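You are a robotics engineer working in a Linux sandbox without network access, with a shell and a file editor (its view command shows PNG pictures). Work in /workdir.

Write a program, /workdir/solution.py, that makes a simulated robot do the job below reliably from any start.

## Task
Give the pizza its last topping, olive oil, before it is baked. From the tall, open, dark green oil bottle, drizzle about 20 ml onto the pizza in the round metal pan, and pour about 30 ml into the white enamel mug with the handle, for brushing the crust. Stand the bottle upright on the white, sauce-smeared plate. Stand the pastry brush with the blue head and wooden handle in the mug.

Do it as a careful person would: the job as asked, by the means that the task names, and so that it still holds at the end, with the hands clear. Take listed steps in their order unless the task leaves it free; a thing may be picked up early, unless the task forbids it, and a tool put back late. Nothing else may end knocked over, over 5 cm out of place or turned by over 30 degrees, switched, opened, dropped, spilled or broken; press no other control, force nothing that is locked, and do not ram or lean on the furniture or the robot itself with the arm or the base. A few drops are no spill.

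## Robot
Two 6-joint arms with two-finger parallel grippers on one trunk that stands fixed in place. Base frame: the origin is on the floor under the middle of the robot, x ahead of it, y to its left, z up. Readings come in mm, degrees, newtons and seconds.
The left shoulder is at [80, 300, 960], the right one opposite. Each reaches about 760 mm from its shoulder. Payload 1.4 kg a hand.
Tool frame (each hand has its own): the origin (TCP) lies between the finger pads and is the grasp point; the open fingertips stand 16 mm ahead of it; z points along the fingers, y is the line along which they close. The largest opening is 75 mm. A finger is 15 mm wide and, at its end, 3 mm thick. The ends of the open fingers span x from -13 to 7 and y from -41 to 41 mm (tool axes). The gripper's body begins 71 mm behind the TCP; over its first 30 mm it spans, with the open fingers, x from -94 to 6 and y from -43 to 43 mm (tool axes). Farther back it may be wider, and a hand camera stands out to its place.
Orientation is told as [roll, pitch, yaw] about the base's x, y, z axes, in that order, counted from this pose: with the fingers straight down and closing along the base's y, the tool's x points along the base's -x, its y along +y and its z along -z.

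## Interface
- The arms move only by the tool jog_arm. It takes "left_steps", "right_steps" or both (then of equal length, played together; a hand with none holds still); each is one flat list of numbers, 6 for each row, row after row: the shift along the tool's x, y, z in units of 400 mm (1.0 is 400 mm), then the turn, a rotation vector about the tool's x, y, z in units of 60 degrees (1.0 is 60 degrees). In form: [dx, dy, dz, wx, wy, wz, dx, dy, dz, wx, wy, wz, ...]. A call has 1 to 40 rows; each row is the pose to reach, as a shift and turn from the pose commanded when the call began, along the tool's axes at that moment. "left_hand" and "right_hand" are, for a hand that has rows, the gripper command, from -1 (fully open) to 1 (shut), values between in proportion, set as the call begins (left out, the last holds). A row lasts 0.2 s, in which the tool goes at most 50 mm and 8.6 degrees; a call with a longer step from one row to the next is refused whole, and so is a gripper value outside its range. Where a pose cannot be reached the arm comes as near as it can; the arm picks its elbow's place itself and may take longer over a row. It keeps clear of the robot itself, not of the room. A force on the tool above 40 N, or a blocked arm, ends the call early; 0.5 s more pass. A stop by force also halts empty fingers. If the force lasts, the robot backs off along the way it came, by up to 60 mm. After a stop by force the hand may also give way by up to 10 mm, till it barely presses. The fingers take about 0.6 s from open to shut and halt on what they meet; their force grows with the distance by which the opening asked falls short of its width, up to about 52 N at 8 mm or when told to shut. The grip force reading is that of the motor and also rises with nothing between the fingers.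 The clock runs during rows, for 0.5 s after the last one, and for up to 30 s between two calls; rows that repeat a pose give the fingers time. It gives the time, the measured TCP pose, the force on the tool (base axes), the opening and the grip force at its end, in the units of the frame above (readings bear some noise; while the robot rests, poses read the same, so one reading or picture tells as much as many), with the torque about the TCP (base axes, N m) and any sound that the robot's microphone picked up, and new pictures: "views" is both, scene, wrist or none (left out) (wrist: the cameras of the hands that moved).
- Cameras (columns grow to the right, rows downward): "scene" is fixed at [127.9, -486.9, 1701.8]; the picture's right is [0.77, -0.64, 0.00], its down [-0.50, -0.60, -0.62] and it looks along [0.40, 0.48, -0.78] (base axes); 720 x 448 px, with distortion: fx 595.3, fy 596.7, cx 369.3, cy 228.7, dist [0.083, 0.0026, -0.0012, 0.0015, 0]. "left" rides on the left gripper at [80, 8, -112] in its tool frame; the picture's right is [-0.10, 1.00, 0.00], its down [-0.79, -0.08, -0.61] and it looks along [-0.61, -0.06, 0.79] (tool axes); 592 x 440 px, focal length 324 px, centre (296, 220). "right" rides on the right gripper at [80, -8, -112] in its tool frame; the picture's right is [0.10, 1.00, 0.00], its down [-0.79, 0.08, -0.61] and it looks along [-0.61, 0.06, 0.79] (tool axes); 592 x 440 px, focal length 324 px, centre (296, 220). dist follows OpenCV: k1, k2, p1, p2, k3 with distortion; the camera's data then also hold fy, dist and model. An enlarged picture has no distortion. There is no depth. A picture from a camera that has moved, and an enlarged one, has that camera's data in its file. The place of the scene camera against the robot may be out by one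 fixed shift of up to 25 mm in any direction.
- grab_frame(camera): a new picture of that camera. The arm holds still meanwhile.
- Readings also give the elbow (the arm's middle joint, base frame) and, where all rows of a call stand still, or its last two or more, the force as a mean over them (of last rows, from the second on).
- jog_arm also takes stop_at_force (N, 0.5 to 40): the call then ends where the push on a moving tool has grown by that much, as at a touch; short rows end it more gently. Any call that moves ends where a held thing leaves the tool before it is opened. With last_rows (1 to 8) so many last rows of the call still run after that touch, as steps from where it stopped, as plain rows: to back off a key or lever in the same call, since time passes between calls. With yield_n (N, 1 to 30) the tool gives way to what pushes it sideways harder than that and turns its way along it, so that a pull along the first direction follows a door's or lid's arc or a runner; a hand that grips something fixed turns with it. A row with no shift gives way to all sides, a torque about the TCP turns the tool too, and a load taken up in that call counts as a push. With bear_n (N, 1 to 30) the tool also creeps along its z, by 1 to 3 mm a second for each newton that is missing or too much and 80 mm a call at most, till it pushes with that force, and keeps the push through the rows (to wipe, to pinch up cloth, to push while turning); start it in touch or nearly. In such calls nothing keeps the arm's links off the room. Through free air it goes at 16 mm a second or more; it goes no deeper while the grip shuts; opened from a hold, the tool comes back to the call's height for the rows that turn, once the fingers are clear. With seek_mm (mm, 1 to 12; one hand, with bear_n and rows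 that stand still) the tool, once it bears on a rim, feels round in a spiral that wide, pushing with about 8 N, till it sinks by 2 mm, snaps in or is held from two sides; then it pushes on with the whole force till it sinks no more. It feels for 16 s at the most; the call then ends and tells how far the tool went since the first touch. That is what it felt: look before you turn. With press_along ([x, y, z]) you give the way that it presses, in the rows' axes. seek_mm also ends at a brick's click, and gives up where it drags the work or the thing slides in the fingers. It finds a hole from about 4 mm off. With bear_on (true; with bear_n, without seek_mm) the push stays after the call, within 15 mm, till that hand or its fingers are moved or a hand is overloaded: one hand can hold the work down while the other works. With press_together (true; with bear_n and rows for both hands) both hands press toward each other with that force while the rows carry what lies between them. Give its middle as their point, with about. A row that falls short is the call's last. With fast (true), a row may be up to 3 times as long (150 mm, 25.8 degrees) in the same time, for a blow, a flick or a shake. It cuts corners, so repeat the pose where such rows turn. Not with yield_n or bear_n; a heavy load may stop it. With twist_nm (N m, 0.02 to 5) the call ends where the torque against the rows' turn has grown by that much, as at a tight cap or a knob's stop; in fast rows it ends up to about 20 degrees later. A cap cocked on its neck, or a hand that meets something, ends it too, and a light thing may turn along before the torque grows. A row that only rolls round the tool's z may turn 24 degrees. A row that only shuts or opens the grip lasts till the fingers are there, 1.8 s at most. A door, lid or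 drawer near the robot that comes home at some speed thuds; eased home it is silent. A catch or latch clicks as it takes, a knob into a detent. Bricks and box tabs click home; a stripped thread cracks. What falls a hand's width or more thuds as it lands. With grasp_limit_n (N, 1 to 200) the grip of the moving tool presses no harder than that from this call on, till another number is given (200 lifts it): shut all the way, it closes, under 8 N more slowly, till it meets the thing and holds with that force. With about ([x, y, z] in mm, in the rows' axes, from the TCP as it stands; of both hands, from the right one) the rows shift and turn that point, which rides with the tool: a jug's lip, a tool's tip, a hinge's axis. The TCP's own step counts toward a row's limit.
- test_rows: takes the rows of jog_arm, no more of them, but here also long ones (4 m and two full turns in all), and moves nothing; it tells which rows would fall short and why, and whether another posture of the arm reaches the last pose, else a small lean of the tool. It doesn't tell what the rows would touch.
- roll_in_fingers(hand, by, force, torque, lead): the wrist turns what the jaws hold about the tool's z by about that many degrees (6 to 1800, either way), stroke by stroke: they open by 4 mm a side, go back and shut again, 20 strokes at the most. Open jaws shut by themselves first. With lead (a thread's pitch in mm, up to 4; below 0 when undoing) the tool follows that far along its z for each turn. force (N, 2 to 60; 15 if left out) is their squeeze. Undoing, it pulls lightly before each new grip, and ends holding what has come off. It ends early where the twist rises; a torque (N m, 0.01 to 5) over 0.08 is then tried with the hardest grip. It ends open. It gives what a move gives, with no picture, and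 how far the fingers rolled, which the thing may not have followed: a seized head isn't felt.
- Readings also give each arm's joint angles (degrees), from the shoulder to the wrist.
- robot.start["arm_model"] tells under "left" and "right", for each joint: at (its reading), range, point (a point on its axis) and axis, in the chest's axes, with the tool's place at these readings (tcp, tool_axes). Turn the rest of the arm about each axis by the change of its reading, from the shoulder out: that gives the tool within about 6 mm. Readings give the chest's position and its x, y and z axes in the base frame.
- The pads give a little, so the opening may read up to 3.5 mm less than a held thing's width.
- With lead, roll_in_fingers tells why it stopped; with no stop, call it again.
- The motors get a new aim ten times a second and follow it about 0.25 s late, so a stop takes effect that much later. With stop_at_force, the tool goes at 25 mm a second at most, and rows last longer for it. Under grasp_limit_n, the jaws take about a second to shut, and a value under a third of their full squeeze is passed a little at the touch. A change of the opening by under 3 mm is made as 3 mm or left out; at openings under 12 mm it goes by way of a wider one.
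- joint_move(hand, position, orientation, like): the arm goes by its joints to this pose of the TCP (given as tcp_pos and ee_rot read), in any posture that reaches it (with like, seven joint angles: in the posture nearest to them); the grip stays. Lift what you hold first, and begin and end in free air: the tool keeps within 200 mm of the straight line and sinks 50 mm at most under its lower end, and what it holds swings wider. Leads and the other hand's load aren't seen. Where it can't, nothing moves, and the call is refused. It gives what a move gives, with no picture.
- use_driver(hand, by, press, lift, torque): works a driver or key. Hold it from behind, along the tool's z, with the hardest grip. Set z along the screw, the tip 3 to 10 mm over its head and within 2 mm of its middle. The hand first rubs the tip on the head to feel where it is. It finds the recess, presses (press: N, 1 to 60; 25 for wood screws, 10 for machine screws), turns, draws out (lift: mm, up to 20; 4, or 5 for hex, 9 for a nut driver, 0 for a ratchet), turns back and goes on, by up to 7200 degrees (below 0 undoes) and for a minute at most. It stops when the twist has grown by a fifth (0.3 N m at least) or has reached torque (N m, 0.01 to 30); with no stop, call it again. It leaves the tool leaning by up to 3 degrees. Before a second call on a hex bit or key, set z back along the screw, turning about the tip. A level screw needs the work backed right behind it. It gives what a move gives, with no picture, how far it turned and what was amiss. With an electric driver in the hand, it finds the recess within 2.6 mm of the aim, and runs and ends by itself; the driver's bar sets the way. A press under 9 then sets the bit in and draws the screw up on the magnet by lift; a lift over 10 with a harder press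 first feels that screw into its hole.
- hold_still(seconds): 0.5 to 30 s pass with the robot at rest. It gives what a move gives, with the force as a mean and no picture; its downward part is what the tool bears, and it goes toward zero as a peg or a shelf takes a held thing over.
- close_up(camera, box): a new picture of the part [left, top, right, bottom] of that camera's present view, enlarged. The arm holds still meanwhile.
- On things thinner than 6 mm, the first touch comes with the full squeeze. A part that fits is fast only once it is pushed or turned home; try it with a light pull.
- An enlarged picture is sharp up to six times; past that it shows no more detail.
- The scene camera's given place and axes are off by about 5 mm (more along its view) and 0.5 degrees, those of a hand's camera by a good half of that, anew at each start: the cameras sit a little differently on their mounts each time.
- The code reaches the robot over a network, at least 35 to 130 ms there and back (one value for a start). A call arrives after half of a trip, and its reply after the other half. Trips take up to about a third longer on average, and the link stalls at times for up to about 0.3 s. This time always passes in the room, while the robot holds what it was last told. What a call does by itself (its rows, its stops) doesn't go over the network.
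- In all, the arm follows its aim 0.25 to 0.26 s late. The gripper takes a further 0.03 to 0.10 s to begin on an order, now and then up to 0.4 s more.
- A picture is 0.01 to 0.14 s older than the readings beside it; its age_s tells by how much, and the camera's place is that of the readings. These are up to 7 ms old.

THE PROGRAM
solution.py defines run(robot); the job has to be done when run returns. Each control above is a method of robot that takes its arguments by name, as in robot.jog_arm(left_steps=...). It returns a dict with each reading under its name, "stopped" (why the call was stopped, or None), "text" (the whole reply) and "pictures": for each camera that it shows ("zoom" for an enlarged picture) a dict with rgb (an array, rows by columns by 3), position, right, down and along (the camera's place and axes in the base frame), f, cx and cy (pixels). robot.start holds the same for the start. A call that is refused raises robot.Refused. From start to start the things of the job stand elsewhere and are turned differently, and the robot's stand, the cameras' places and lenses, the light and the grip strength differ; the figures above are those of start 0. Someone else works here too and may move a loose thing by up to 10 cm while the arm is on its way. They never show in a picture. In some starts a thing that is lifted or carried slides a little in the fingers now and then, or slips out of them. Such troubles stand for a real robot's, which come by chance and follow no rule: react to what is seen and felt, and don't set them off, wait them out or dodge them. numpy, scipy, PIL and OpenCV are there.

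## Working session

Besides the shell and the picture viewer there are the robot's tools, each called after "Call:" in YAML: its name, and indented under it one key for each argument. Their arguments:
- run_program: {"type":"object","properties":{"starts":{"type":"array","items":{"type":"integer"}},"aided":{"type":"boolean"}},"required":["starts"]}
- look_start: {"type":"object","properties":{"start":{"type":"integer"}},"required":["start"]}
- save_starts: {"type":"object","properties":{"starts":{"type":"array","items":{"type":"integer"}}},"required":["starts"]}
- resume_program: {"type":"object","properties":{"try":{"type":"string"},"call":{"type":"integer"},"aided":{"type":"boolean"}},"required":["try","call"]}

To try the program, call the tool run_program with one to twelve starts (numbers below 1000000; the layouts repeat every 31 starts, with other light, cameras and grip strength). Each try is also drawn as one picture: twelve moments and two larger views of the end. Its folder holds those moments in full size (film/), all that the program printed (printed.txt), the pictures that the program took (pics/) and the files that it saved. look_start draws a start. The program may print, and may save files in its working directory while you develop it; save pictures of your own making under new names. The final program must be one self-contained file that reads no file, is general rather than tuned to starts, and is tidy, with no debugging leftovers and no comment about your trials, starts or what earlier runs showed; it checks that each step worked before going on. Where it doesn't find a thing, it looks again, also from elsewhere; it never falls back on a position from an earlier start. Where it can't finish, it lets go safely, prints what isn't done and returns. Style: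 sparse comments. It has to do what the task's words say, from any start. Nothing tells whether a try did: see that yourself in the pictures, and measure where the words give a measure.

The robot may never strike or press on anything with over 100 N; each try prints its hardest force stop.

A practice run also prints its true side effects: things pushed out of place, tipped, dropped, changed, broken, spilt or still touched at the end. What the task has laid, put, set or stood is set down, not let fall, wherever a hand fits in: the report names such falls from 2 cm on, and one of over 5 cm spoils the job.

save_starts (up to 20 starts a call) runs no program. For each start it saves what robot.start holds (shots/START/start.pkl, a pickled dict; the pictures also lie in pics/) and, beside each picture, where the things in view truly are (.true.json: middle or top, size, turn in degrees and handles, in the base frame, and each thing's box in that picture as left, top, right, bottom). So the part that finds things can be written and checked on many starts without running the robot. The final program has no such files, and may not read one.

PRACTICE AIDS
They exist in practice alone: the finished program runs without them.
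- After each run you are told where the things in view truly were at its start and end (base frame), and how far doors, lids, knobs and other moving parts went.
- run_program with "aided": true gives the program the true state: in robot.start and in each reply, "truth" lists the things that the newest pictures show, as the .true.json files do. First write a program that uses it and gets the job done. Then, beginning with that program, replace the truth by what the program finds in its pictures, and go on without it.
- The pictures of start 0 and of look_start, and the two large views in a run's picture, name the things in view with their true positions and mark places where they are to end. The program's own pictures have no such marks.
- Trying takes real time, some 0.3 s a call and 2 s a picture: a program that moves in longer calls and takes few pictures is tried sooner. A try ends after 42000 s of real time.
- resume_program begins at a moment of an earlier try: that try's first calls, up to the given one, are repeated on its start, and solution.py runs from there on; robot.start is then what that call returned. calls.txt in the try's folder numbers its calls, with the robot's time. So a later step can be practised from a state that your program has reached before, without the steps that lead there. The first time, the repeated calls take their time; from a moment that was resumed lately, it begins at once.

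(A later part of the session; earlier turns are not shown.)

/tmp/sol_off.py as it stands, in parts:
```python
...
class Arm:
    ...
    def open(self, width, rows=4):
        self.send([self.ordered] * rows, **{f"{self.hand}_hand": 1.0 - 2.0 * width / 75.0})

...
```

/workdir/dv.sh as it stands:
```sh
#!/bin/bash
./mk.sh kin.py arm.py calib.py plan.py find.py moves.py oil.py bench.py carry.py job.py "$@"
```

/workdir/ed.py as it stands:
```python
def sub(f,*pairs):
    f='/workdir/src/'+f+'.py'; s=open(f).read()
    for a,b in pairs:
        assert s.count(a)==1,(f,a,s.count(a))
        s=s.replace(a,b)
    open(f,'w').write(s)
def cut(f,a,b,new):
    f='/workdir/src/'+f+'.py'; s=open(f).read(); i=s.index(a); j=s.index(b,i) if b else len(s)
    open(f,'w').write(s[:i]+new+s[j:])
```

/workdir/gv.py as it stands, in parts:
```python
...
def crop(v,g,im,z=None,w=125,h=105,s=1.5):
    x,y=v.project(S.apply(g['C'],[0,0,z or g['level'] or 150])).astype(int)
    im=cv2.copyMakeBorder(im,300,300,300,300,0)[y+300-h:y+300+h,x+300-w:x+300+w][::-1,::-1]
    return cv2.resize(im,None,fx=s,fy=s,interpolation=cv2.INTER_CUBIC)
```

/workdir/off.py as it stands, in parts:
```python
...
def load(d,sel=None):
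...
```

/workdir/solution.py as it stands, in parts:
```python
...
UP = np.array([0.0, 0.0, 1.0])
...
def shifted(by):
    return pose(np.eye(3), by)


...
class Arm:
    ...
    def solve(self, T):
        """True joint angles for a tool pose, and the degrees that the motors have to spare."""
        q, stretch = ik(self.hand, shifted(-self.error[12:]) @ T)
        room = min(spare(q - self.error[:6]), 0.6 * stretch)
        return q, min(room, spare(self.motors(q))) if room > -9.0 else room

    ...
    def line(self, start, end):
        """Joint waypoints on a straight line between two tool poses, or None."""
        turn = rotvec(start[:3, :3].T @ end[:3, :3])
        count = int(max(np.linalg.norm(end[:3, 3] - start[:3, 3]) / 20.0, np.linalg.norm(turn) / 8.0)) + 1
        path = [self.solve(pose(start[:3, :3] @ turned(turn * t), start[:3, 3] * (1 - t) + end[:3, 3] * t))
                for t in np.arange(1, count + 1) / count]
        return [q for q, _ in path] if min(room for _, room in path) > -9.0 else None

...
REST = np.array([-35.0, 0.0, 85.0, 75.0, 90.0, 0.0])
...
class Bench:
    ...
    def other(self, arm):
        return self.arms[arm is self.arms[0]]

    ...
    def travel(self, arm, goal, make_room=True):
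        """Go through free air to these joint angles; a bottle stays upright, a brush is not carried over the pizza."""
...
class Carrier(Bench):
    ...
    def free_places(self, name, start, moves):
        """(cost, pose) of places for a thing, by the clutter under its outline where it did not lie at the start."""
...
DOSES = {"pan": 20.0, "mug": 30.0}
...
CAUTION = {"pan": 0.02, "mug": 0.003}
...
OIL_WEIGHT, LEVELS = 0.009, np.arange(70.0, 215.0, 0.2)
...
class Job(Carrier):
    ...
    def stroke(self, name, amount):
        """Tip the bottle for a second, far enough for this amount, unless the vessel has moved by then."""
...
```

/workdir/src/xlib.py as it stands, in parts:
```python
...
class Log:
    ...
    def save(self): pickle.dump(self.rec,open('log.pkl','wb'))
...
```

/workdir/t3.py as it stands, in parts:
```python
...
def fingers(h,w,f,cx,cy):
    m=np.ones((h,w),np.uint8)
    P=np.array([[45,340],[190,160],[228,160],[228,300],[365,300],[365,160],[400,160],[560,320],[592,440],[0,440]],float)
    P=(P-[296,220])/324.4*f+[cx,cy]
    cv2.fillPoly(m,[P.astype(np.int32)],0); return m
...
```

```bash
cd /workdir; tail -24 runs/024_start81/calls.txt | cut -c1-200; grep -n "^def ik" -A32 src/kin.py; sed -n 95,135p src/moves.py; cat src/dbg.py | head -40; timeout 60 python - <<'E'
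import pickle,numpy as np
np.set_printoptions(precision=1,suppress=True,linewidth=160)
R=pickle.load(open('runs/024_start81/rec.pkl','rb'))
print(R.keys())
for c in R['calls'][2669:2680]:
    print({k:(v if not isinstance(v,(list,np.ndarray,dict)) or len(v)<8 else '...') for k,v in c.items()} if isinstance(c,dict) else str(c)[:700])
E
```

```text
2668 7368.4 s jog_arm
2669 7368.6 s grab_frame
2670 7375.7 s jog_arm
2671 7375.7 s grab_frame
2672 7381.4 s jog_arm
2673 7387.6 s jog_arm
2674 7391.6 s jog_arm
2675 7392.4 s joint_move
2676 7393.9 s jog_arm
2677 7394.7 s joint_move
2678 7396.3 s jog_arm
2679 7397.1 s joint_move
2680 7398.4 s jog_arm
2681 7399.2 s joint_move
2682 7400.8 s jog_arm
2683 7401.6 s joint_move
2684 7403.2 s jog_arm
2685 7404.0 s joint_move
2686 7405.3 s jog_arm
2687 7406.2 s joint_move
2688 7408.9 s jog_arm
2689 7409.8 s joint_move
2690 7411.3 s jog_arm
2691 7412.1 s joint_move
98:def ik(hand, T):
99-    """Joint angles for a tool pose, and the mm by which the arm could stretch farther."""
100-    s = SIDE[hand]
101-    R = T[:3, :3]
102-    w = T[:3, 3] - R @ HAND - shoulder_of(hand)
103-    yaw = heading_of(w)
104-    z = rz(-yaw) @ R[:, 2]
105-    pitch = math.atan2(-z[2], z[0])
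106-    if pitch < -math.pi / 2:
107-        pitch += 2 * math.pi
108-    swing = math.degrees(math.asin(min(1.0, max(-1.0, z[1]))))
109-    r = math.hypot(w[0], w[1]) - 20.0 - WRIST * math.cos(pitch)
110-    h = w[2] + WRIST * math.sin(pitch)
111-    fore = math.hypot(*FORE)
112-    d = min(max(math.hypot(r, h), 30.0), UPPER + fore - 0.01)
113-    lean = math.degrees(math.atan2(r, h) - math.acos((UPPER**2 + d * d - fore**2) / (2 * UPPER * d)))
114-    inner = math.degrees(math.acos((UPPER**2 + fore**2 - d * d) / (2 * UPPER * fore)))
115-    bend = 180.0 - inner + math.degrees(math.atan2(FORE[1], FORE[0]))
116-    pitch = math.degrees(pitch)
117-    M = (rz(yaw) @ ry(pitch) @ rz(swing)).T @ R @ FLANGE.T
118-    roll = math.degrees(math.atan2(M[2, 1], M[1, 1]))
119-    q = np.array([s * yaw, lean, bend, pitch - (lean + bend - 90), 90 - s * swing, s * roll])
120-    return q, UPPER + fore - math.hypot(r, h)
121-
122-
123-def spare(q):
124-    return min((q - LIMITS[:, 0]).min(), (LIMITS[:, 1] - q).min())
125-
126-
127-def balls(hand, q, gap=75.0):
128-    """Spheres (x, y, z, r) that cover the arm; the first six are the fingers."""
129-    T, (shoulder, elbow, wrist, middle) = chain(hand, q)
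130-    g, side = gap / 2, -8.0 * SIDE[hand]
class Tipping:
    """Poses of a bottle that tips toward heading, with its lip over the spot at the tilt where oil starts."""

    def __init__(self, hand, spot, aside, sweep, heading, spin, onset):
        self.hand, self.spot, self.aside, self.sweep = hand, spot, aside, sweep
        self.heading, self.spin, self.onset = heading, spin, onset

    def turn(self, tilt):
        return rz(self.heading) @ ry(tilt) @ rz(self.spin)

    def at(self, tilt, across):
        """Across (-1 to 1) turns about the shoulder, so that a stroke leaves the tilt alone."""
        pivot = self.spot + 12.0 * UP - self.turn(self.onset) @ UP * (TALL - GRIP_HEIGHT)
        raised = 105.0 * max(0.0, 1.0 - (tilt / (self.onset - 6.0)) ** 2)
        shoulder = shoulder_of(self.hand)
        swing = rz(math.degrees((self.aside + self.sweep * across) / np.linalg.norm((self.spot - shoulder)[:2])))
        B = pose(self.turn(tilt), pivot + raised * UP - self.turn(tilt) @ UP * GRIP_HEIGHT)
        return pose(swing, shoulder - swing @ shoulder) @ B

    def stages(self):
        """From upright to the deepest tilt, across, and back."""
        stages = [(part, -1.0) for part in (0.0, 0.25, 0.5, 0.75, 0.92, 1.08)]
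        stages += [(1.08, 1.0), (0.75, 1.0), (0.4, 0.5), (0.0, 0.0)] * bool(self.sweep)
        return [(part * self.onset, across) for part, across in stages]


def tipping_options(space, name, foot, inside, onset, wish=0.0, aside=0.0, like=None):
    """Ways to pour: best toward the other arm, like an earlier way, and wish mm short of the vessel's middle."""
    hand = space.arm.hand
    out = unit((foot - shoulder_of(hand)) * [1, 1, 0])
    for (short, sweep), height, side, turn, skew in itertools.product(
            STROKES[name], (125.0, 140.0, 160.0), (-90.0, 90.0), range(-60, 61, 12), (0.0, 8.0, 15.0, 30.0)):
        spot, spin = foot - short * out + height * UP, side * (1.0 - skew / 90.0)
        tip = Tipping(hand, spot, aside, sweep, heading_of(out) + turn - side, spin, onset)
        rate = lambda enough, tip=tip: ease(space, (tip.at(*stage) @ inv(inside) for stage in tip.stages()[::-1]), enough)
        cost = abs(short - wish) / 300.0 + (height - 125.0) / 250.0 + skew / 60.0 + abs(turn) / 1000.0 + 0.3 * (side * SIDE[hand] > 0.0)
        yield cost + (min(0.3, angle(tip.turn(90.0), like.turn(90.0)) / 40.0) if like else 0.0), rate, tip


def neck_grips():
    for heading, pitch in itertools.product(range(0, 360, 15), (70.0, 55.0, 40.0, 25.0, 10.0)):


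import pickle, time as _time
np.set_printoptions(precision=1, suppress=True, linewidth=170)
REC = {'views': [], 'notes': []}
LOGF = open('log.txt', 'w')
def log(*a):
    print(*a, file=LOGF); LOGF.flush()
def note(tag, **k):
    REC['notes'].append((tag, len(REC['views']), k))
_look = Arm.look
def _traced(self, *a, **k):
    import sys
    v = _look(self, *a, **k)
    v.n = len(REC['views']); f = sys._getframe(1); names = []
    while f and len(names) < 4:
        names.append(f.f_code.co_name); f = f.f_back
    REC['views'].append(dict(hand=v.arm.hand, q=v.q, told=v.told, T=v.T, f=v.f, centre=v.centre, by=names, clock=self.clock, truth=REC.get('truth'), sig=v.rgb[::97, ::89].copy()))
    return v
Arm.look = _traced
_calibrate = calibrate
def calibrate(arms, views, *a):
    r = _calibrate(arms, views, *a)
    for v in views: REC['views'][v.n]['T'] = v.T
    return r
class Spy:
    def __init__(s, robot): s.r = robot; s.start = robot.start; s.Refused = robot.Refused; s.n = 0; REC['truth0'] = REC['truth'] = robot.start.get('truth'); REC['calls'] = []
    def __getattr__(s, n):
        f = getattr(s.r, n)
        def g(**k):
            r = f(**k); s.n += 1
            if r.get('truth'): REC['truth'] = r['truth']
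            REC['calls'].append((n, k, {a: b for a, b in r.items() if a != 'pictures'}))
            return r
        return g
def dump(arms):
    out = dict(REC); out.pop('arm', 0)
    out['error'] = {a.hand: a.error for a in arms}; out['mount'] = {a.hand: a.mount for a in arms}
    pickle.dump(out, open('rec.pkl', 'wb'))
dict_keys(['views', 'notes', 'truth0', 'truth', 'calls', 'error', 'mount'])
('jog_arm', {'right_steps': [0.0006108617306392716, 0.0017597102236206652, 0.0005142096021043585, 0.0014203180603330975, 0.00033156655818945076, -0.008792085121324171, 0.0019342955873418077, 0.003661034643984351, 0.0010060068453756799, 0.006207737860519553, 0.0011786500149128843, -0.027073732316428813, 0.004291661649393746, 0.005668513230657517, 0.0014851648418297714, 0.014320715234221392, 0.0024924784110707727, -0.054881306763127836, 0.007753365468981883, 0.0077784266442986905, 0.0018153525393566382, 0.025711602885975328, 0.004472676605735376, -0.0922588945763553, 0.011847218494260688, 0.010067849340398035, 0.0019652031840530527, 0.0403086569395452, 0.006348629804110947, -0.1389489245317013
('grab_frame', {'camera': 'left'}, {'stopped': None, 'text': 'taken', 'taken': '', 'truth': [{'name': 'olive oil bottle', 'centre': [737.0, -91.0, 906.0], 'size': [62.0, 62.0, 288.0], 'yaw': -103.0, 'tilt': 74, 'foot_top_z': [834.0, 977.0]}, {'name': 'pizza pan', 'centre': [693.0, 59.0, 763.0], 'size': [362.0, 362.0, 46.0], 'yaw': 90.0, 'tilt': 0, 'foot_top_z': [740.0, 786.0]}, {'name': 'enamel mug', 'centre': [380.0, 61.0, 780.0], 'size': [118.0, 86.0, 80.0], 'yaw': -119.0, 'tilt': 0, 'foot_top_z': [740.0, 820.0], 'handles': [[352.0, 11.0, 791.0]]}, {'name': 'side plate', 'centre': [686.0, -254.0, 750.0], 'size': [200.0, 197.0, 20.0], 'yaw': 136.0, 'tilt': 0, 'foot_top_z': [740.0, 760.0]},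 
('jog_arm', {'right_steps': [-0.006947854830985989, -8.871147557812264e-05, -0.004575432530003241, -0.0019082635895634728, -0.004231590188740536, -0.01743598942253919, -0.0209032241252109, -0.0003250286848799533, -0.013803323737912763, -0.005456934305527206, -0.012808885669841449, -0.05225363435881866, -0.03494060208861313, -0.000647243518852747, -0.023135278113390143, -0.008630660647689624, -0.021533651578224754, -0.08695836594593097, -0.04905715653418653, -0.0010505726912708724, -0.0325751289443312, -0.011427250733683253, -0.030395985385517396, -0.12154710074035427, -0.06306152822370933, -0.00033611382453557325, -0.042139036991781606, -0.014046990538384579, -0.039305334860631654, -0.145393
('jog_arm', {'right_steps': [-0.004778460153790149, -0.012962331245850578, 0.006674434481516016, -0.009815895946035939, -0.002340741314853689, 0.012438610851243845, -0.012775392802923448, -0.035257286225034934, 0.01613939551169523, -0.02789094568325362, -0.0038439390954668573, 0.03909118637261561, -0.022651382845631646, -0.06694605269208949, 0.02651019857693626, -0.05451014481288293, -0.0032532658462263698, 0.07999991354183293, -0.02991560038952471, -0.09435663379528676, 0.03208269350016138, -0.07855580385700091, 0.0013076607695767595, 0.12254557438723837, -0.03455774264918574, -0.12015928846492444, 0.037902693897130746, -0.09718464681297667, 0.006048985276252322, 0.1676197782059268, -0.0380
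('jog_arm', {'right_steps': [-0.0021427092803151027, 0.00044570940914766765, 0.0011825189534039283, 0.00032206379629329095, 0.004411694664394052, -0.0010792594345839608, -0.009660036332248297, 0.001178240302254494, 0.0019336300563733743, 0.0007190340047891471, 0.0098494724304786, -0.0024095357577809257, -0.02286639574488106, 0.0021201928372939706, 0.0018431205166183418, 0.001118849204404773, 0.015326221457188706, -0.0037493458551638528, -0.03915596180468924, 0.002913513717783722, 0.00022498317760494046, 0.0012003425289047532, 0.01644253340847958, -0.004022435970645612, -0.05512741839583441, 0.0036053185242419516, -0.0017131943370816316, 0.0012123556621087784, 0.01660709172353672, -0.00406269
('joint_move', {'hand': 'right', 'position': [700.8239470396873, -34.02915796364924, 1082.3600166745134], 'orientation': [-0.387330470995065, -73.79619277192907, 11.488878966570944], 'like': [25.6, 58.810317549901406, 0.0, 22.684750566380334, 25.213211244136197, 103.9260292673252, 4.019430858449853]}, {'stopped': None, 'text': 'clock: 7392.4\nleft_tcp_pos: [604.9, 239.6, 1083.7]\nleft_ee_rot: [52.4, -5.5, -128.2]\nleft_ft_force: [-0.1, -0.4, -0.6]\nleft_ft_torque: [-0.01, -0.02, 0.01]\nleft_finger_gap: 74.9\nleft_gripper_force: 0.2\nleft_joint angles: [0.8, 22.1, 0.0, 73.2, 40.3, 58.1, -111.4]\nleft_elbow: [179.0, 298.0, 1204.7]\nright_tcp_pos: [690.7, -36.1, 987.6]\nright_ee_rot: [-6.1, -60
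('jog_arm', {'right_steps': [0.001119458153625601, -4.3750559443509475e-05, 0.00014044854218042246, 0.0001941906494980389, 0.0027635869124867174, -0.0006869407894782794, 0.00023591512166831307, -0.0002790389629043233, -0.0010558929188118783, 0.0003946354256358843, 0.005616178226449011, -0.001396005273905441, 0.025865627293316606, -0.0009103727258271022, 0.0036494685591259212, 0.0023248887454056523, 0.03308620742758908, -0.008224190579444561, 0.06369738843028927, -0.0019439292220786797, 0.010186059673330021, 0.005011846985157551, 0.07132513728837335, -0.01772918589863805, 0.09504518659500093, -0.003399306446005852, 0.013192705761024826, 0.007396516782293647, 0.10526210726608212, -0.0261648492
('joint_move', {'hand': 'right', 'position': [686.6860105136805, -36.77317495818674, 1011.2326878857335], 'orientation': [-5.318507023252774, -62.1177523542608, 16.851170700314793], 'like': [25.7, 61.193576001619086, 0.0, 25.095035139291284, 32.27415290496569, 103.11896924142657, 4.236092406420588]}, {'stopped': None, 'text': 'clock: 7394.7\nleft_tcp_pos: [604.9, 239.4, 1083.7]\nleft_ee_rot: [52.4, -5.5, -128.2]\nleft_ft_force: [0.4, -0.5, 0.8]\nleft_ft_torque: [0.02, 0.04, -0.04]\nleft_finger_gap: 74.9\nleft_gripper_force: 0.0\nleft_joint angles: [0.8, 22.1, 0.0, 73.2, 40.3, 58.1, -111.4]\nleft_elbow: [179.0, 298.0, 1204.7]\nright_tcp_pos: [674.3, -38.1, 950.7]\nright_ee_rot: [-5.8, -53.6, 
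('jog_arm', {'right_steps': [0.0007568307182305034, 2.6900853364253406e-06, 0.00025138607510569953, 0.0002029143064086546, 0.0027395393984975705, -0.000640215950525659, -0.0004874249761701321, -0.00018969618086998709, -0.0009662140746353032, 0.0004103764207123821, 0.005540478602291251, -0.00129478071265494, -0.003290813406315465, -0.0006860026171372624, -0.003978476816911076, 0.0006238419379372273, 0.008422469552108352, -0.001968286841588698, 0.036906447367790064, -0.0011646808982343515, 0.0067136049308406595, 0.0037662655187911515, 0.050848227296263114, -0.011882963314517374, 0.0755101357681582, -0.0021520926377270656, 0.014723694791124764, 0.0068576610545851065, 0.09258505707696246, -0.021
('joint_move', {'hand': 'right', 'position': [682.5907953452361, -19.709585946035748, 1016.5267779427373], 'orientation': [-0.29329066881219457, -63.02158529786232, 14.301342763179127], 'like': [26.6, 61.56678013948729, 0.0, 23.773049076703877, 32.20946746922155, 101.23458157565479, 5.653936246372089]}, {'stopped': None, 'text': 'clock: 7397.1\nleft_tcp_pos: [604.9, 239.4, 1083.8]\nleft_ee_rot: [52.4, -5.5, -128.2]\nleft_ft_force: [0.7, -0.9, -0.8]\nleft_ft_torque: [0.0, 0.01, 0.01]\nleft_finger_gap: 74.9\nleft_gripper_force: 0.1\nleft_joint angles: [0.8, 22.0, 0.0, 73.2, 40.3, 58.1, -111.4]\nleft_elbow: [179.0, 298.0, 1204.7]\nright_tcp_pos: [669.3, -24.3, 960.0]\nright_ee_rot: [-2.5, -54.4
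('jog_arm', {'right_steps': [0.0009138186406437398, -6.743914801269568e-05, 0.00011537933667053579, 0.0002735332115483826, 0.002762923759695188, -0.0005514897641670739, -0.00010208783911423324, -0.0002570594539892568, -0.0013384837498990265, 0.0005538800499961124, 0.005594671087625019, -0.0011167169661774566, 0.010719327949546482, -0.0010666631046380103, -2.7229219270061834e-05, 0.0020655632832744762, 0.020863988837797682, -0.004164529058525411, 0.049631678583595545, -0.0030191090978158998, 0.009491280741989634, 0.006140553574369586, 0.06202494122109314, -0.012380406837671328, 0.08314263094533829, -0.0052202742787549996, 0.015084687990050192, 0.00983172792940319, 0.09930901824036695, -0.0198
```

```bash
cd /workdir; timeout 60 python - <<'E'
import pickle,numpy as np
R=pickle.load(open('runs/024_start81/rec.pkl','rb'))
for i,c in enumerate(R['calls'][2666:2691]):
    r=c[2]
    if 'right_joint angles' in r: print(i+2667,c[0],len(c[1].get('right_steps',[]))//6,r['right_joint angles'],r['right_tcp_pos'],r['right_ee_rot'],r['right_ft_force'],r['right_finger_gap'],(r['stopped'] or '')[:30])
E
grep -n "^LIMITS" -A2 src/kin.py; grep -n "def travel" -A22 src/bench.py
```

```text
2667 jog_arm 0 [25.6, 16.6, 0.0, 108.3, -16.3, 52.2, -15.8] [488.3, 7.1, 1014.1] [-15.5, -74.8, 80.8] [4.8, 2.2, -6.2] 61.6 
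2668 jog_arm 21 [20.3, 49.9, 0.0, 49.2, 3.2, 103.5, 3.8] [724.3, -92.5, 1058.2] [4.3, -78.1, 2.1] [-17.9, -5.9, -11.1] 61.6 
2670 jog_arm 32 [30.4, 79.4, 0.0, 43.8, -38.4, 133.1, -75.3] [723.3, -78.8, 928.6] [-94.0, -18.3, 78.5] [-6.4, -4.1, -3.4] 61.6 
2672 jog_arm 25 [40.7, 80.4, 0.0, 43.8, -38.6, 133.5, -75.5] [672.3, 34.2, 917.5] [-93.3, -17.5, 88.1] [1.5, 0.6, -8.2] 61.6 
2673 jog_arm 28 [25.5, 51.8, 0.0, 48.1, 3.3, 103.6, 3.9] [706.7, -31.9, 1043.8] [3.2, -77.2, 8.2] [10.5, 5.1, -4.6] 61.6 
2674 jog_arm 14 [25.6, 62.8, 0.0, 25.2, 31.3, 103.2, 4.2] [690.7, -36.9, 995.6] [-5.8, -61.5, 17.1] [-3.1, -1.7, -5.8] 61.6 stopped in row 14 (right hand)
2675 joint_move 0 [25.6, 63.2, 0.0, 25.7, 31.0, 103.3, 4.1] [690.7, -36.1, 987.6] [-6.1, -60.8, 17.4] [-8.8, -4.5, -10.6] 61.6 
2676 jog_arm 8 [25.7, 65.0, 0.0, 27.4, 36.9, 102.3, 4.5] [670.7, -41.9, 936.4] [-6.9, -51.3, 18.6] [7.6, 4.2, -1.8] 61.6 stopped in row 5 (right hand):
2677 joint_move 0 [25.8, 64.5, 0.0, 26.6, 36.1, 102.0, 4.7] [674.3, -38.1, 950.7] [-5.8, -53.6, 18.0] [8.1, 4.2, -4.5] 61.6 
2678 jog_arm 8 [26.6, 65.4, 0.0, 26.1, 37.0, 100.6, 5.8] [667.3, -25.7, 941.5] [-3.2, -52.3, 17.1] [-8.3, -2.5, -5.0] 61.6 stopped in row 6 (right hand):
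2679 joint_move 0 [26.6, 64.1, 0.0, 25.7, 36.6, 100.5, 5.9] [669.3, -24.3, 960.0] [-2.5, -54.4, 16.7] [-2.2, -0.1, -8.3] 61.6 
2680 jog_arm 8 [26.8, 65.6, 0.0, 27.2, 36.5, 99.5, 6.6] [664.2, -20.5, 932.1] [-1.4, -51.3, 16.4] [12.6, 6.3, 0.4] 61.6 stopped in row 4 (right hand):
2681 joint_move 0 [26.8, 64.9, 0.0, 26.4, 36.6, 99.5, 6.6] [665.4, -19.3, 944.7] [-1.0, -52.7, 16.0] [-11.8, -6.4, -9.3] 61.6 
2682 jog_arm 8 [27.0, 65.8, 0.0, 25.7, 38.4, 99.3, 7.0] [660.1, -18.0, 934.5] [-0.8, -50.7, 16.0] [-0.1, -0.5, -1.5] 61.6 stopped in row 5 (right hand):
2683 joint_move 0 [27.1, 65.5, 0.0, 25.9, 37.9, 99.4, 6.9] [661.0, -17.4, 937.9] [-0.9, -51.3, 16.1] [1.3, -0.2, -6.8] 61.6 
2684 jog_arm 8 [27.1, 65.6, 0.0, 26.1, 38.7, 98.6, 7.4] [657.5, -16.5, 933.5] [0.2, -50.1, 15.5] [8.3, 4.1, 0.5] 61.6 stopped in row 5 (right hand):
2685 joint_move 0 [27.2, 64.2, 0.0, 25.6, 38.7, 98.7, 7.4] [658.3, -15.0, 952.2] [0.7, -52.0, 15.2] [-11.9, -5.5, -8.6] 61.6 
2686 jog_arm 8 [27.3, 64.8, 0.0, 28.5, 38.2, 98.4, 7.8] [652.4, -15.5, 926.7] [0.4, -49.0, 15.5] [10.4, 5.2, 0.1] 61.6 stopped in row 4 (right hand):
2687 joint_move 0 [27.4, 64.4, 0.0, 27.8, 38.1, 98.6, 7.7] [654.4, -13.4, 937.0] [0.6, -50.2, 15.5] [14.2, 7.6, -4.7] 61.6 
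2688 jog_arm 9 [27.4, 65.0, 0.0, 27.1, 38.9, 97.6, 8.3] [651.9, -10.2, 931.8] [2.1, -49.4, 14.7] [14.1, 7.5, 0.4] 61.6 stopped in row 9 (right hand):
2689 joint_move 0 [27.6, 64.9, 0.0, 25.1, 39.1, 97.6, 8.4] [654.5, -7.0, 946.9] [2.8, -51.2, 14.2] [12.4, 6.0, -5.8] 61.6 
2690 jog_arm 8 [27.7, 66.1, 0.0, 25.1, 39.7, 96.9, 9.2] [650.6, -4.1, 931.9] [3.8, -49.3, 13.6] [2.1, 1.5, -1.8] 61.6 stopped in row 5 (right hand):
2691 joint_move 0 [27.8, 65.4, 0.0, 25.4, 39.1, 97.0, 9.2] [651.7, -2.8, 939.1] [4.1, -50.3, 13.4] [-8.8, -4.2, -7.7] 61.6 
12:LIMITS = np.array([[-146, 171], [-86, 116], [19, 173], [-87, 87], [6, 174], [-117, 117]], float)
13-UPPER, FORE, WRIST = 264.0, (245.0, 60.0), 74.0
14-HAND = np.array([44.0, 0.0, 166.3])
37:    def travel(self, arm, goal, make_room=True):
38-        """Go through free air to these joint angles; a bottle stays upright, a brush is not carried over the pizza."""
39-        if abs(arm.aim - goal).max() < 0.1:
40-            return
41-        other, loaded, rules = self.other(arm), arm.weight > 2.0, [lambda q: True]
42-        if loaded:
43-            rules = [lambda q: fk(arm.hand, q)[2, :3] @ unit(arm.held[-1, :3] - arm.held[0, :3]) > 0.93]
44-        elif len(arm.held):
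45-            apart = lambda q: np.linalg.norm((apply(arm.pose_at(q), arm.held[:, :3].mean(0)) - self.at["pan"][:3, 3])[:2])
46-            least = min(220.0, apart(arm.aim) - 10.0, apart(goal) - 10.0)
47-            rules.insert(0, lambda q: apart(q) > least)
48-        find = lambda: next(filter(None, (self.space(arm).route(arm.aim, goal, allowed=rule) for rule in rules)), None)
49-        path = find()
50-        if path is None and make_room and not len(other.held):
51-            self.travel(other, REST, False)
52-            path = find()
53-        if path is None:
54-            raise Failure(f"no free way for the {arm.hand} arm")
55-        arm.follow(path, speed=0.7 if loaded else 1.0, rest=1)
56-
57-    def watch(self, eye, target, rise, far, headings=None, busy=(), seed=0):
58-        """Bring a camera to see the target, clear of the joint angles (busy) that the other arm will have."""
59-        other = self.other(eye)
```

```bash
cd /workdir; cp -r src src_bak024; python - <<'E'
from ed import sub
sub('carry',
 ('''        self.holder, self.load, self.opening, self.missing = None, None, None, None
''','''        self.holder, self.load, self.opening, self.missing, self.berths = None, None, None, None, {}
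'''),
 ('''        arm = self.holder
        for name in list(self.at):
''','''        arm = self.holder
        crept = (self.home - self.berths.get(self.load, self.home))[:3, 3] * [1, 1, 0]
        home = shifted(-crept * (np.linalg.norm(crept) < 40.0)) @ self.home
        for name in list(self.at):
'''),
 ('''self.free_places(self.load, self.home, moves)]''','''self.free_places(self.load, home, moves)]'''),
 ('''        down, out = best[1]
        self.travel(self.other(arm), REST)
''','''        down, out = best[1]
        self.berths[self.load] = down[-1] @ self.inside
        self.travel(self.other(arm), REST)
'''),
 ('''"""Leave the things on the table: upward with a load, else back along the fingers."""''',
  '''"""Leave the things on the table: upward with a load, else back along the fingers, but not into a stretched arm."""'''),
 ('''            paths = (arm.line(T, shifted(part * up * UP) @ T @ shifted(-part * back * UP)) for part in (1.0, 0.6, 0.3))
''','''            goals = (shifted(part * up * UP) @ T @ shifted(-part * back * UP) for part in (1.0, 0.6, 0.3))
            paths = (arm.line(T, goal) for goal in goals if arm.solve(goal)[0][2] > min(42.0, arm.aim[2] - 2.0))
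'''))
sub('job',
 ('''            self.bias += (0.45 if short > 0.0 else 0.8) * short - CAUTION[name] * amount
''','''            self.bias += 0.3 if amount < DRY else (0.45 if short > 0.0 else 0.8) * short - CAUTION[name] * amount
'''),
 ('''OIL_WEIGHT, LEVELS = 0.009, np.arange(70.0, 215.0, 0.2)''','''OIL_WEIGHT, DRY, LEVELS = 0.009, 0.6, np.arange(70.0, 215.0, 0.2)'''),
 ('''        for _ in range(25):
            if self.holder is None:''','''        poured = self.strokes[name]
        for _ in range(32 - len(poured)):
            if self.holder is None:'''),
 ('''            wanted = DOSES[name] - sum(self.strokes[name])
            if wanted < 1.4:
                return print(f"{name}: {sum(self.strokes[name]):.1f} ml of oil")
''','''            wanted = DOSES[name] - sum(poured)
            if wanted < np.clip(0.2 * len(poured), 1.4, 3.0):
                return print(f"{name}: {sum(poured):.1f} ml of oil")
'''),
 ('''                self.bias -= 0.4
''','''                if poured and poured[-1] > DRY:
                    self.bias = max(self.bias - 0.35, min(self.bias, -0.6))
'''),
 ('''                share = 0.42 if self.strokes[name] else 0.33
                self.stroke(name, max(1.6, share * wanted))
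''','''                self.stroke(name, max(1.6, (0.42 if poured else 0.33) * wanted))
'''))
E
./dv.sh; wc -l solution.py; python -m pyflakes solution.py 2>&1 | head; grep -nE "open\(|pickle|truth|log\(" solution.py | grep -v "arm.open\|np.log\|def open" | head; cat t27.py | head -30; (time timeout 100 python t27.py 0 0 24) 2>&1 | tail -12
```

```text
1919 ../solution.py
1919 solution.py
python3.13: No module named pyflakes
771:        pixels = 1.5 ** max(0, round(math.log(pixels, 1.5)))
"""Kinematic dry run of the job with true poses."""
from t22 import *
import traceback
class Dry:
    def __init__(s,i,w,err=None):
        s.w=w; J=s.J=S.Job(FakeRobot(0)); J.table=740.; s.ev=[]; s.low=99; s.t=0; s.gap=[999,999]; s.V=430.; s.slide=0
        J.at=dict(pan=S.shifted(w['pan']),plate=S.shifted(w['plate']),mug=S.shifted(w['mug']),bottle=w['B'],brush=w['K'])
        J.clutter=lambda p:np.zeros(len(p))
        J.recognise=lambda n,v,h,m=None:J.at[n]
        J.picture=lambda *a,**k:types.SimpleNamespace(hide_finger=lambda *x:None)
        def fit_held(score,views,B,*a):
            return B@S.shifted([0,0,-s.slide]),.9
        S.fit_held=fit_held
        def lvl(*a):
            if J.unbooked: s.V-=J.unbooked[1]
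            return s.V
        S.oil_level=lvl; vu=S.__dict__.setdefault('_vu',S.volume_under); S.volume_under=lambda up,h:h if up is S.UP else vu(up,h)
        class P:
            def __init__(*a):pass
            score=None
        S.Print=P; S.fit_held_brush=lambda v,t,K,g:K; S.brush_in_mug=lambda *a:True
        for a in J.arms:
            if err is not None: a.error=err[a.hand]
            a.aim=S.REST.copy(); a.ordered=a.motors(a.aim)
            def send(orders,a=a,**k):
                a.ordered=orders[-1]; s.t+=.6+.2*len(orders); o=J.other(a); so=S.balls(o.hand,o.ordered,o.gap)
                for q in orders[::2]:
                    g=S.gaps(S.balls(a.hand,q,a.gap),so).min(); s.gap[0]=min(s.gap[0],g)
                if f'{a.hand}_hand' in k:
                    g=(1-k[f'{a.hand}_hand'])*37.5; z=a.pose_at(a.aim)[2,3]
0 ok r135p20 p0,95,-90 p25,95,-90 p25,95,-90 p50,95,-90 p0,95,-90 m0,103,-75 m0,103,-75 m0,103,-75 m0,103,-75 m0,103,-75 m0,103,-75 l11p80 gap 41 sim 548 cpu 6
24 ok l135p23 p45,-108,90 p0,-108,90 p0,-108,90 p0,-108,90 p20,-108,90 m0,-80,60 m0,-80,60 m0,-80,60 m0,-80,60 m0,-80,60 m0,-80,60 l10p90 gap 28 sim 578 cpu 7

real	0m14.628s
user	0m17.745s
sys	0m0.468s
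```

Call:
run_program:
  starts: [112]

```text
start 112: the program ran to its end; ended at 1358 s after 540 calls; force stops 0; side effects: none; picture: runs/025_start112/film.png
truly, at the start (base frame, mm): olive oil bottle middle [489.0, -184.0, 884.0], turned -11.0 degrees; pizza pan middle [691.0, 57.0, 763.0], turned 90.0 degrees; enamel mug middle [380.0, 61.0, 780.0], turned -119.0 degrees; side plate middle [663.0, -269.0, 750.0], turned 103.0 degrees; pastry brush middle [602.0, 355.0, 746.0], turned -165.0 degrees; mug top [387.0, 74.0, 744.0], turned -119.0 degrees; garlic slice middle [546.0, 111.0, 755.0], turned 90.0 degrees; green pepper strip middle [553.0, 46.0, 757.0], turned 90.0 degrees; red pepper strip middle [557.0, 93.0, 756.0], turned 90.0 degrees; green pepper strip middle [580.0, 86.0, 759.0], turned 90.0 degrees; green pepper strip middle [566.0, 3.0, 757.0], turned 90.0 degrees; onion sliver middle [576.0, 18.0, 755.0], turned 90.0 degrees; red pepper strip middle [587.0, 140.0, 756.0], turned 90.0 degrees; red pepper strip middle [592.0, 113.0, 756.0], turned 90.0 degrees; onion sliver middle [567.0, -49.0, 767.0], turned 90.0 degrees; red pepper strip middle [589.0, 44.0, 757.0], turned 90.0 degrees
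truly, at the end (base frame, mm): olive oil bottle middle [669.0, -263.0, 890.0], turned 4.0 degrees; pizza pan middle [691.0, 57.0, 763.0], turned 90.0 degrees; enamel mug middle [381.0, 59.0, 780.0], turned -119.0 degrees; side plate middle [663.0, -269.0, 750.0], turned 103.0 degrees; pastry brush middle [391.0, 34.0, 826.0], turned 94.0 degrees; large glass bowl middle [440.0, 580.0, 779.0], turned 90.0 degrees
pan: 18.7 ml of oil
mug: 29.0 ml of oil
Trouble: cannot see the brush in the hand
Done.
```

```bash
cd /workdir; cat runs/025_start112/printed.txt; cp solution.py good_025.py
```

```text
pan: 18.7 ml of oil
mug: 29.0 ml of oil
Trouble: cannot see the brush in the hand
Done.
```

View /workdir/runs/025_start112/film.png

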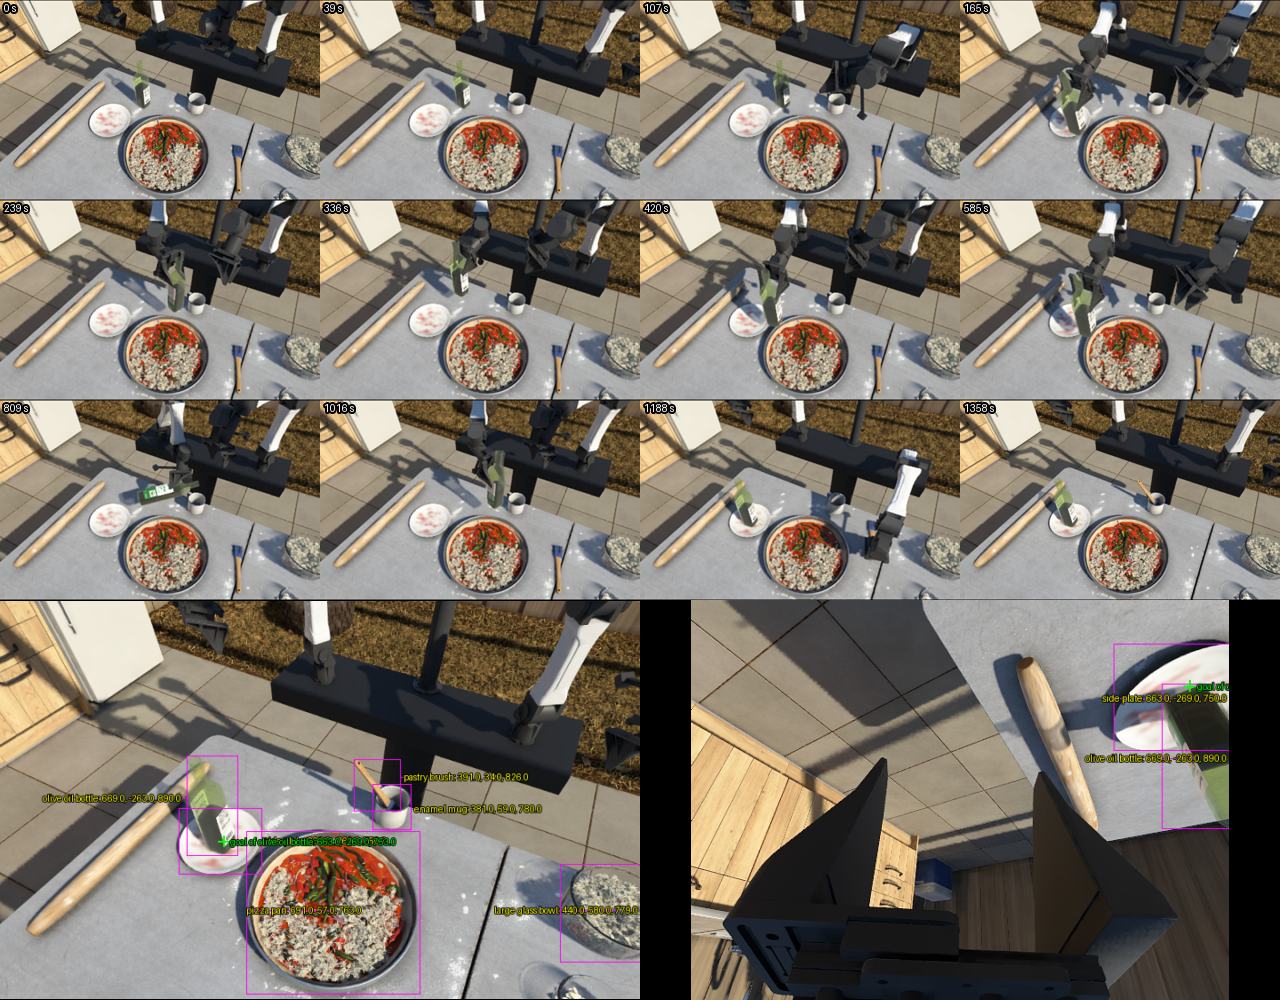

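Call:
run_program:
  starts: [127,135,140]

```text
start 127: the program ran to its end; ended at 841 s after 330 calls; force stops 0; side effects: none; picture: runs/026_start127/film.png
truly, at the start (base frame, mm): olive oil bottle middle [436.0, -146.0, 884.0], turned -81.0 degrees; pizza pan middle [691.0, 57.0, 763.0], turned 90.0 degrees; enamel mug middle [406.0, 132.0, 780.0], turned -35.0 degrees; side plate middle [678.0, -279.0, 750.0], turned 176.0 degrees; pastry brush middle [642.0, 408.0, 746.0], turned -8.0 degrees; mug top [394.0, 141.0, 744.0], turned -35.0 degrees; red pepper strip middle [557.0, 92.0, 756.0], turned 90.0 degrees; green pepper strip middle [553.0, 46.0, 757.0], turned 90.0 degrees; green pepper strip middle [580.0, 86.0, 759.0], turned 90.0 degrees; red pepper strip middle [587.0, 139.0, 756.0], turned 90.0 degrees; green pepper strip middle [596.0, 165.0, 761.0], turned 90.0 degrees; red pepper strip middle [592.0, 113.0, 756.0], turned 90.0 degrees; green pepper strip middle [596.0, 92.0, 756.0], turned 90.0 degrees; green pepper strip middle [566.0, 2.0, 757.0], turned 90.0 degrees; onion sliver middle [576.0, 18.0, 755.0], turned 90.0 degrees; red pepper strip middle [589.0, 43.0, 757.0], turned 90.0 degrees
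truly, at the end (base frame, mm): olive oil bottle middle [680.0, -283.0, 890.0], turned -88.0 degrees; pizza pan middle [691.0, 57.0, 763.0], turned 90.0 degrees; enamel mug middle [406.0, 133.0, 780.0], turned -35.0 degrees; side plate middle [678.0, -279.0, 750.0], turned 176.0 degrees; pastry brush middle [387.0, 104.0, 826.0], turned 80.0 degrees; mug top [394.0, 141.0, 744.0], turned -35.0 degrees; large glass bowl middle [440.0, 580.0, 779.0], turned 90.0 degrees; red pepper strip middle [428.0, 796.0, 787.0], turned 89.0 degrees
pan: 19.7 ml of oil
mug: 29.3 ml of oil
Trouble: cannot see the brush in the hand
Done.

start 135: the program ran to its end; ended at 908 s after 353 calls; force stops 0; side effects: none; picture: runs/026_start135/film.png
truly, at the start (base frame, mm): olive oil bottle middle [531.0, -195.0, 884.0], turned -7.0 degrees; pizza pan middle [691.0, 107.0, 763.0], turned 90.0 degrees; enamel mug middle [378.0, -3.0, 780.0], turned -164.0 degrees; side plate middle [703.0, -254.0, 750.0], turned -1.0 degrees; pastry brush middle [552.0, 435.0, 746.0], turned -154.0 degrees; onion sliver middle [567.0, 1.0, 767.0], turned 90.0 degrees; green pepper strip middle [553.0, 96.0, 757.0], turned 90.0 degrees; red pepper strip middle [557.0, 142.0, 756.0], turned 90.0 degrees; red pepper strip middle [633.0, -20.0, 756.0], turned 90.0 degrees; rolling pin middle [750.0, -410.0, 761.0], turned 180.0 degrees; green pepper strip middle [580.0, 136.0, 759.0], turned 90.0 degrees; red pepper strip middle [604.0, 14.0, 756.0], turned 90.0 degrees; green pepper strip middle [566.0, 52.0, 757.0], turned 90.0 degrees; red pepper strip middle [587.0, 189.0, 756.0], turned 90.0 degrees; onion sliver middle [576.0, 68.0, 755.0], turned 90.0 degrees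; red pepper strip middle [592.0, 163.0, 756.0], turned 90.0 degrees
truly, at the end (base frame, mm): olive oil bottle middle [702.0, -259.0, 890.0], turned 4.0 degrees; pizza pan middle [691.0, 107.0, 763.0], turned 90.0 degrees; enamel mug middle [378.0, -3.0, 780.0], turned -165.0 degrees; side plate middle [703.0, -254.0, 750.0], turned -1.0 degrees; pastry brush middle [380.0, -36.0, 827.0], turned 76.0 degrees; large glass bowl middle [440.0, 630.0, 779.0], turned 90.0 degrees
pan: 19.4 ml of oil
mug: 29.8 ml of oil
Trouble: the left arm was halted: stopped in row 7 (left hand): the held thing left the tool; the commanded pose is now the measured one
Done.

start 140: the program ran to its end; ended at 788 s after 295 calls; force stops 0; side effects: none; picture: runs/026_start140/film.png
truly, at the start (base frame, mm): olive oil bottle middle [484.0, -151.0, 884.0], turned 12.0 degrees; pizza pan middle [741.0, 57.0, 763.0], turned 90.0 degrees; enamel mug middle [453.0, 97.0, 780.0], turned 127.0 degrees; side plate middle [728.0, -279.0, 750.0], turned -113.0 degrees; pastry brush middle [675.0, 380.0, 746.0], turned -164.0 degrees; red pepper strip middle [683.0, -70.0, 756.0], turned 90.0 degrees; red pepper strip middle [654.0, -36.0, 756.0], turned 90.0 degrees; green pepper strip middle [616.0, 2.0, 757.0], turned 90.0 degrees; onion sliver middle [683.0, -36.0, 758.0], turned 89.0 degrees; red pepper strip middle [715.0, -64.0, 756.0], turned 90.0 degrees; red pepper strip middle [691.0, -33.0, 757.0], turned 91.0 degrees; green pepper strip middle [603.0, 46.0, 757.0], turned 90.0 degrees; onion sliver middle [710.0, -46.0, 757.0], turned 87.0 degrees; green pepper strip middle [673.0, -4.0, 759.0], turned 90.0 degrees; green pepper strip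 middle [651.0, 16.0, 757.0], turned 90.0 degrees; green pepper strip middle [666.0, 4.0, 762.0], turned 73.0 degrees
truly, at the end (base frame, mm): olive oil bottle middle [736.0, -278.0, 890.0], turned 4.0 degrees; pizza pan middle [741.0, 57.0, 763.0], turned 90.0 degrees; enamel mug middle [453.0, 97.0, 780.0], turned 127.0 degrees; side plate middle [728.0, -279.0, 750.0], turned -113.0 degrees; pastry brush middle [454.0, 48.0, 826.0], turned 78.0 degrees; large glass bowl middle [490.0, 580.0, 779.0], turned 90.0 degrees
pan: 21.5 ml of oil
mug: 30.3 ml of oil
Done.
```

```bash
cd /workdir; cmp solution.py good_025.py && echo same; python - <<'E'
from PIL import Image
ims=[Image.open(f'runs/026_start{s}/film.png') for s in (127,135,140)]
o=Image.new('RGB',(1280,1200))
for i,m in enumerate(ims): o.paste(m.crop((0,600,1280,1000)),(0,400*i))
o.save('/tmp/e026.png')
E
```

```text
same
```

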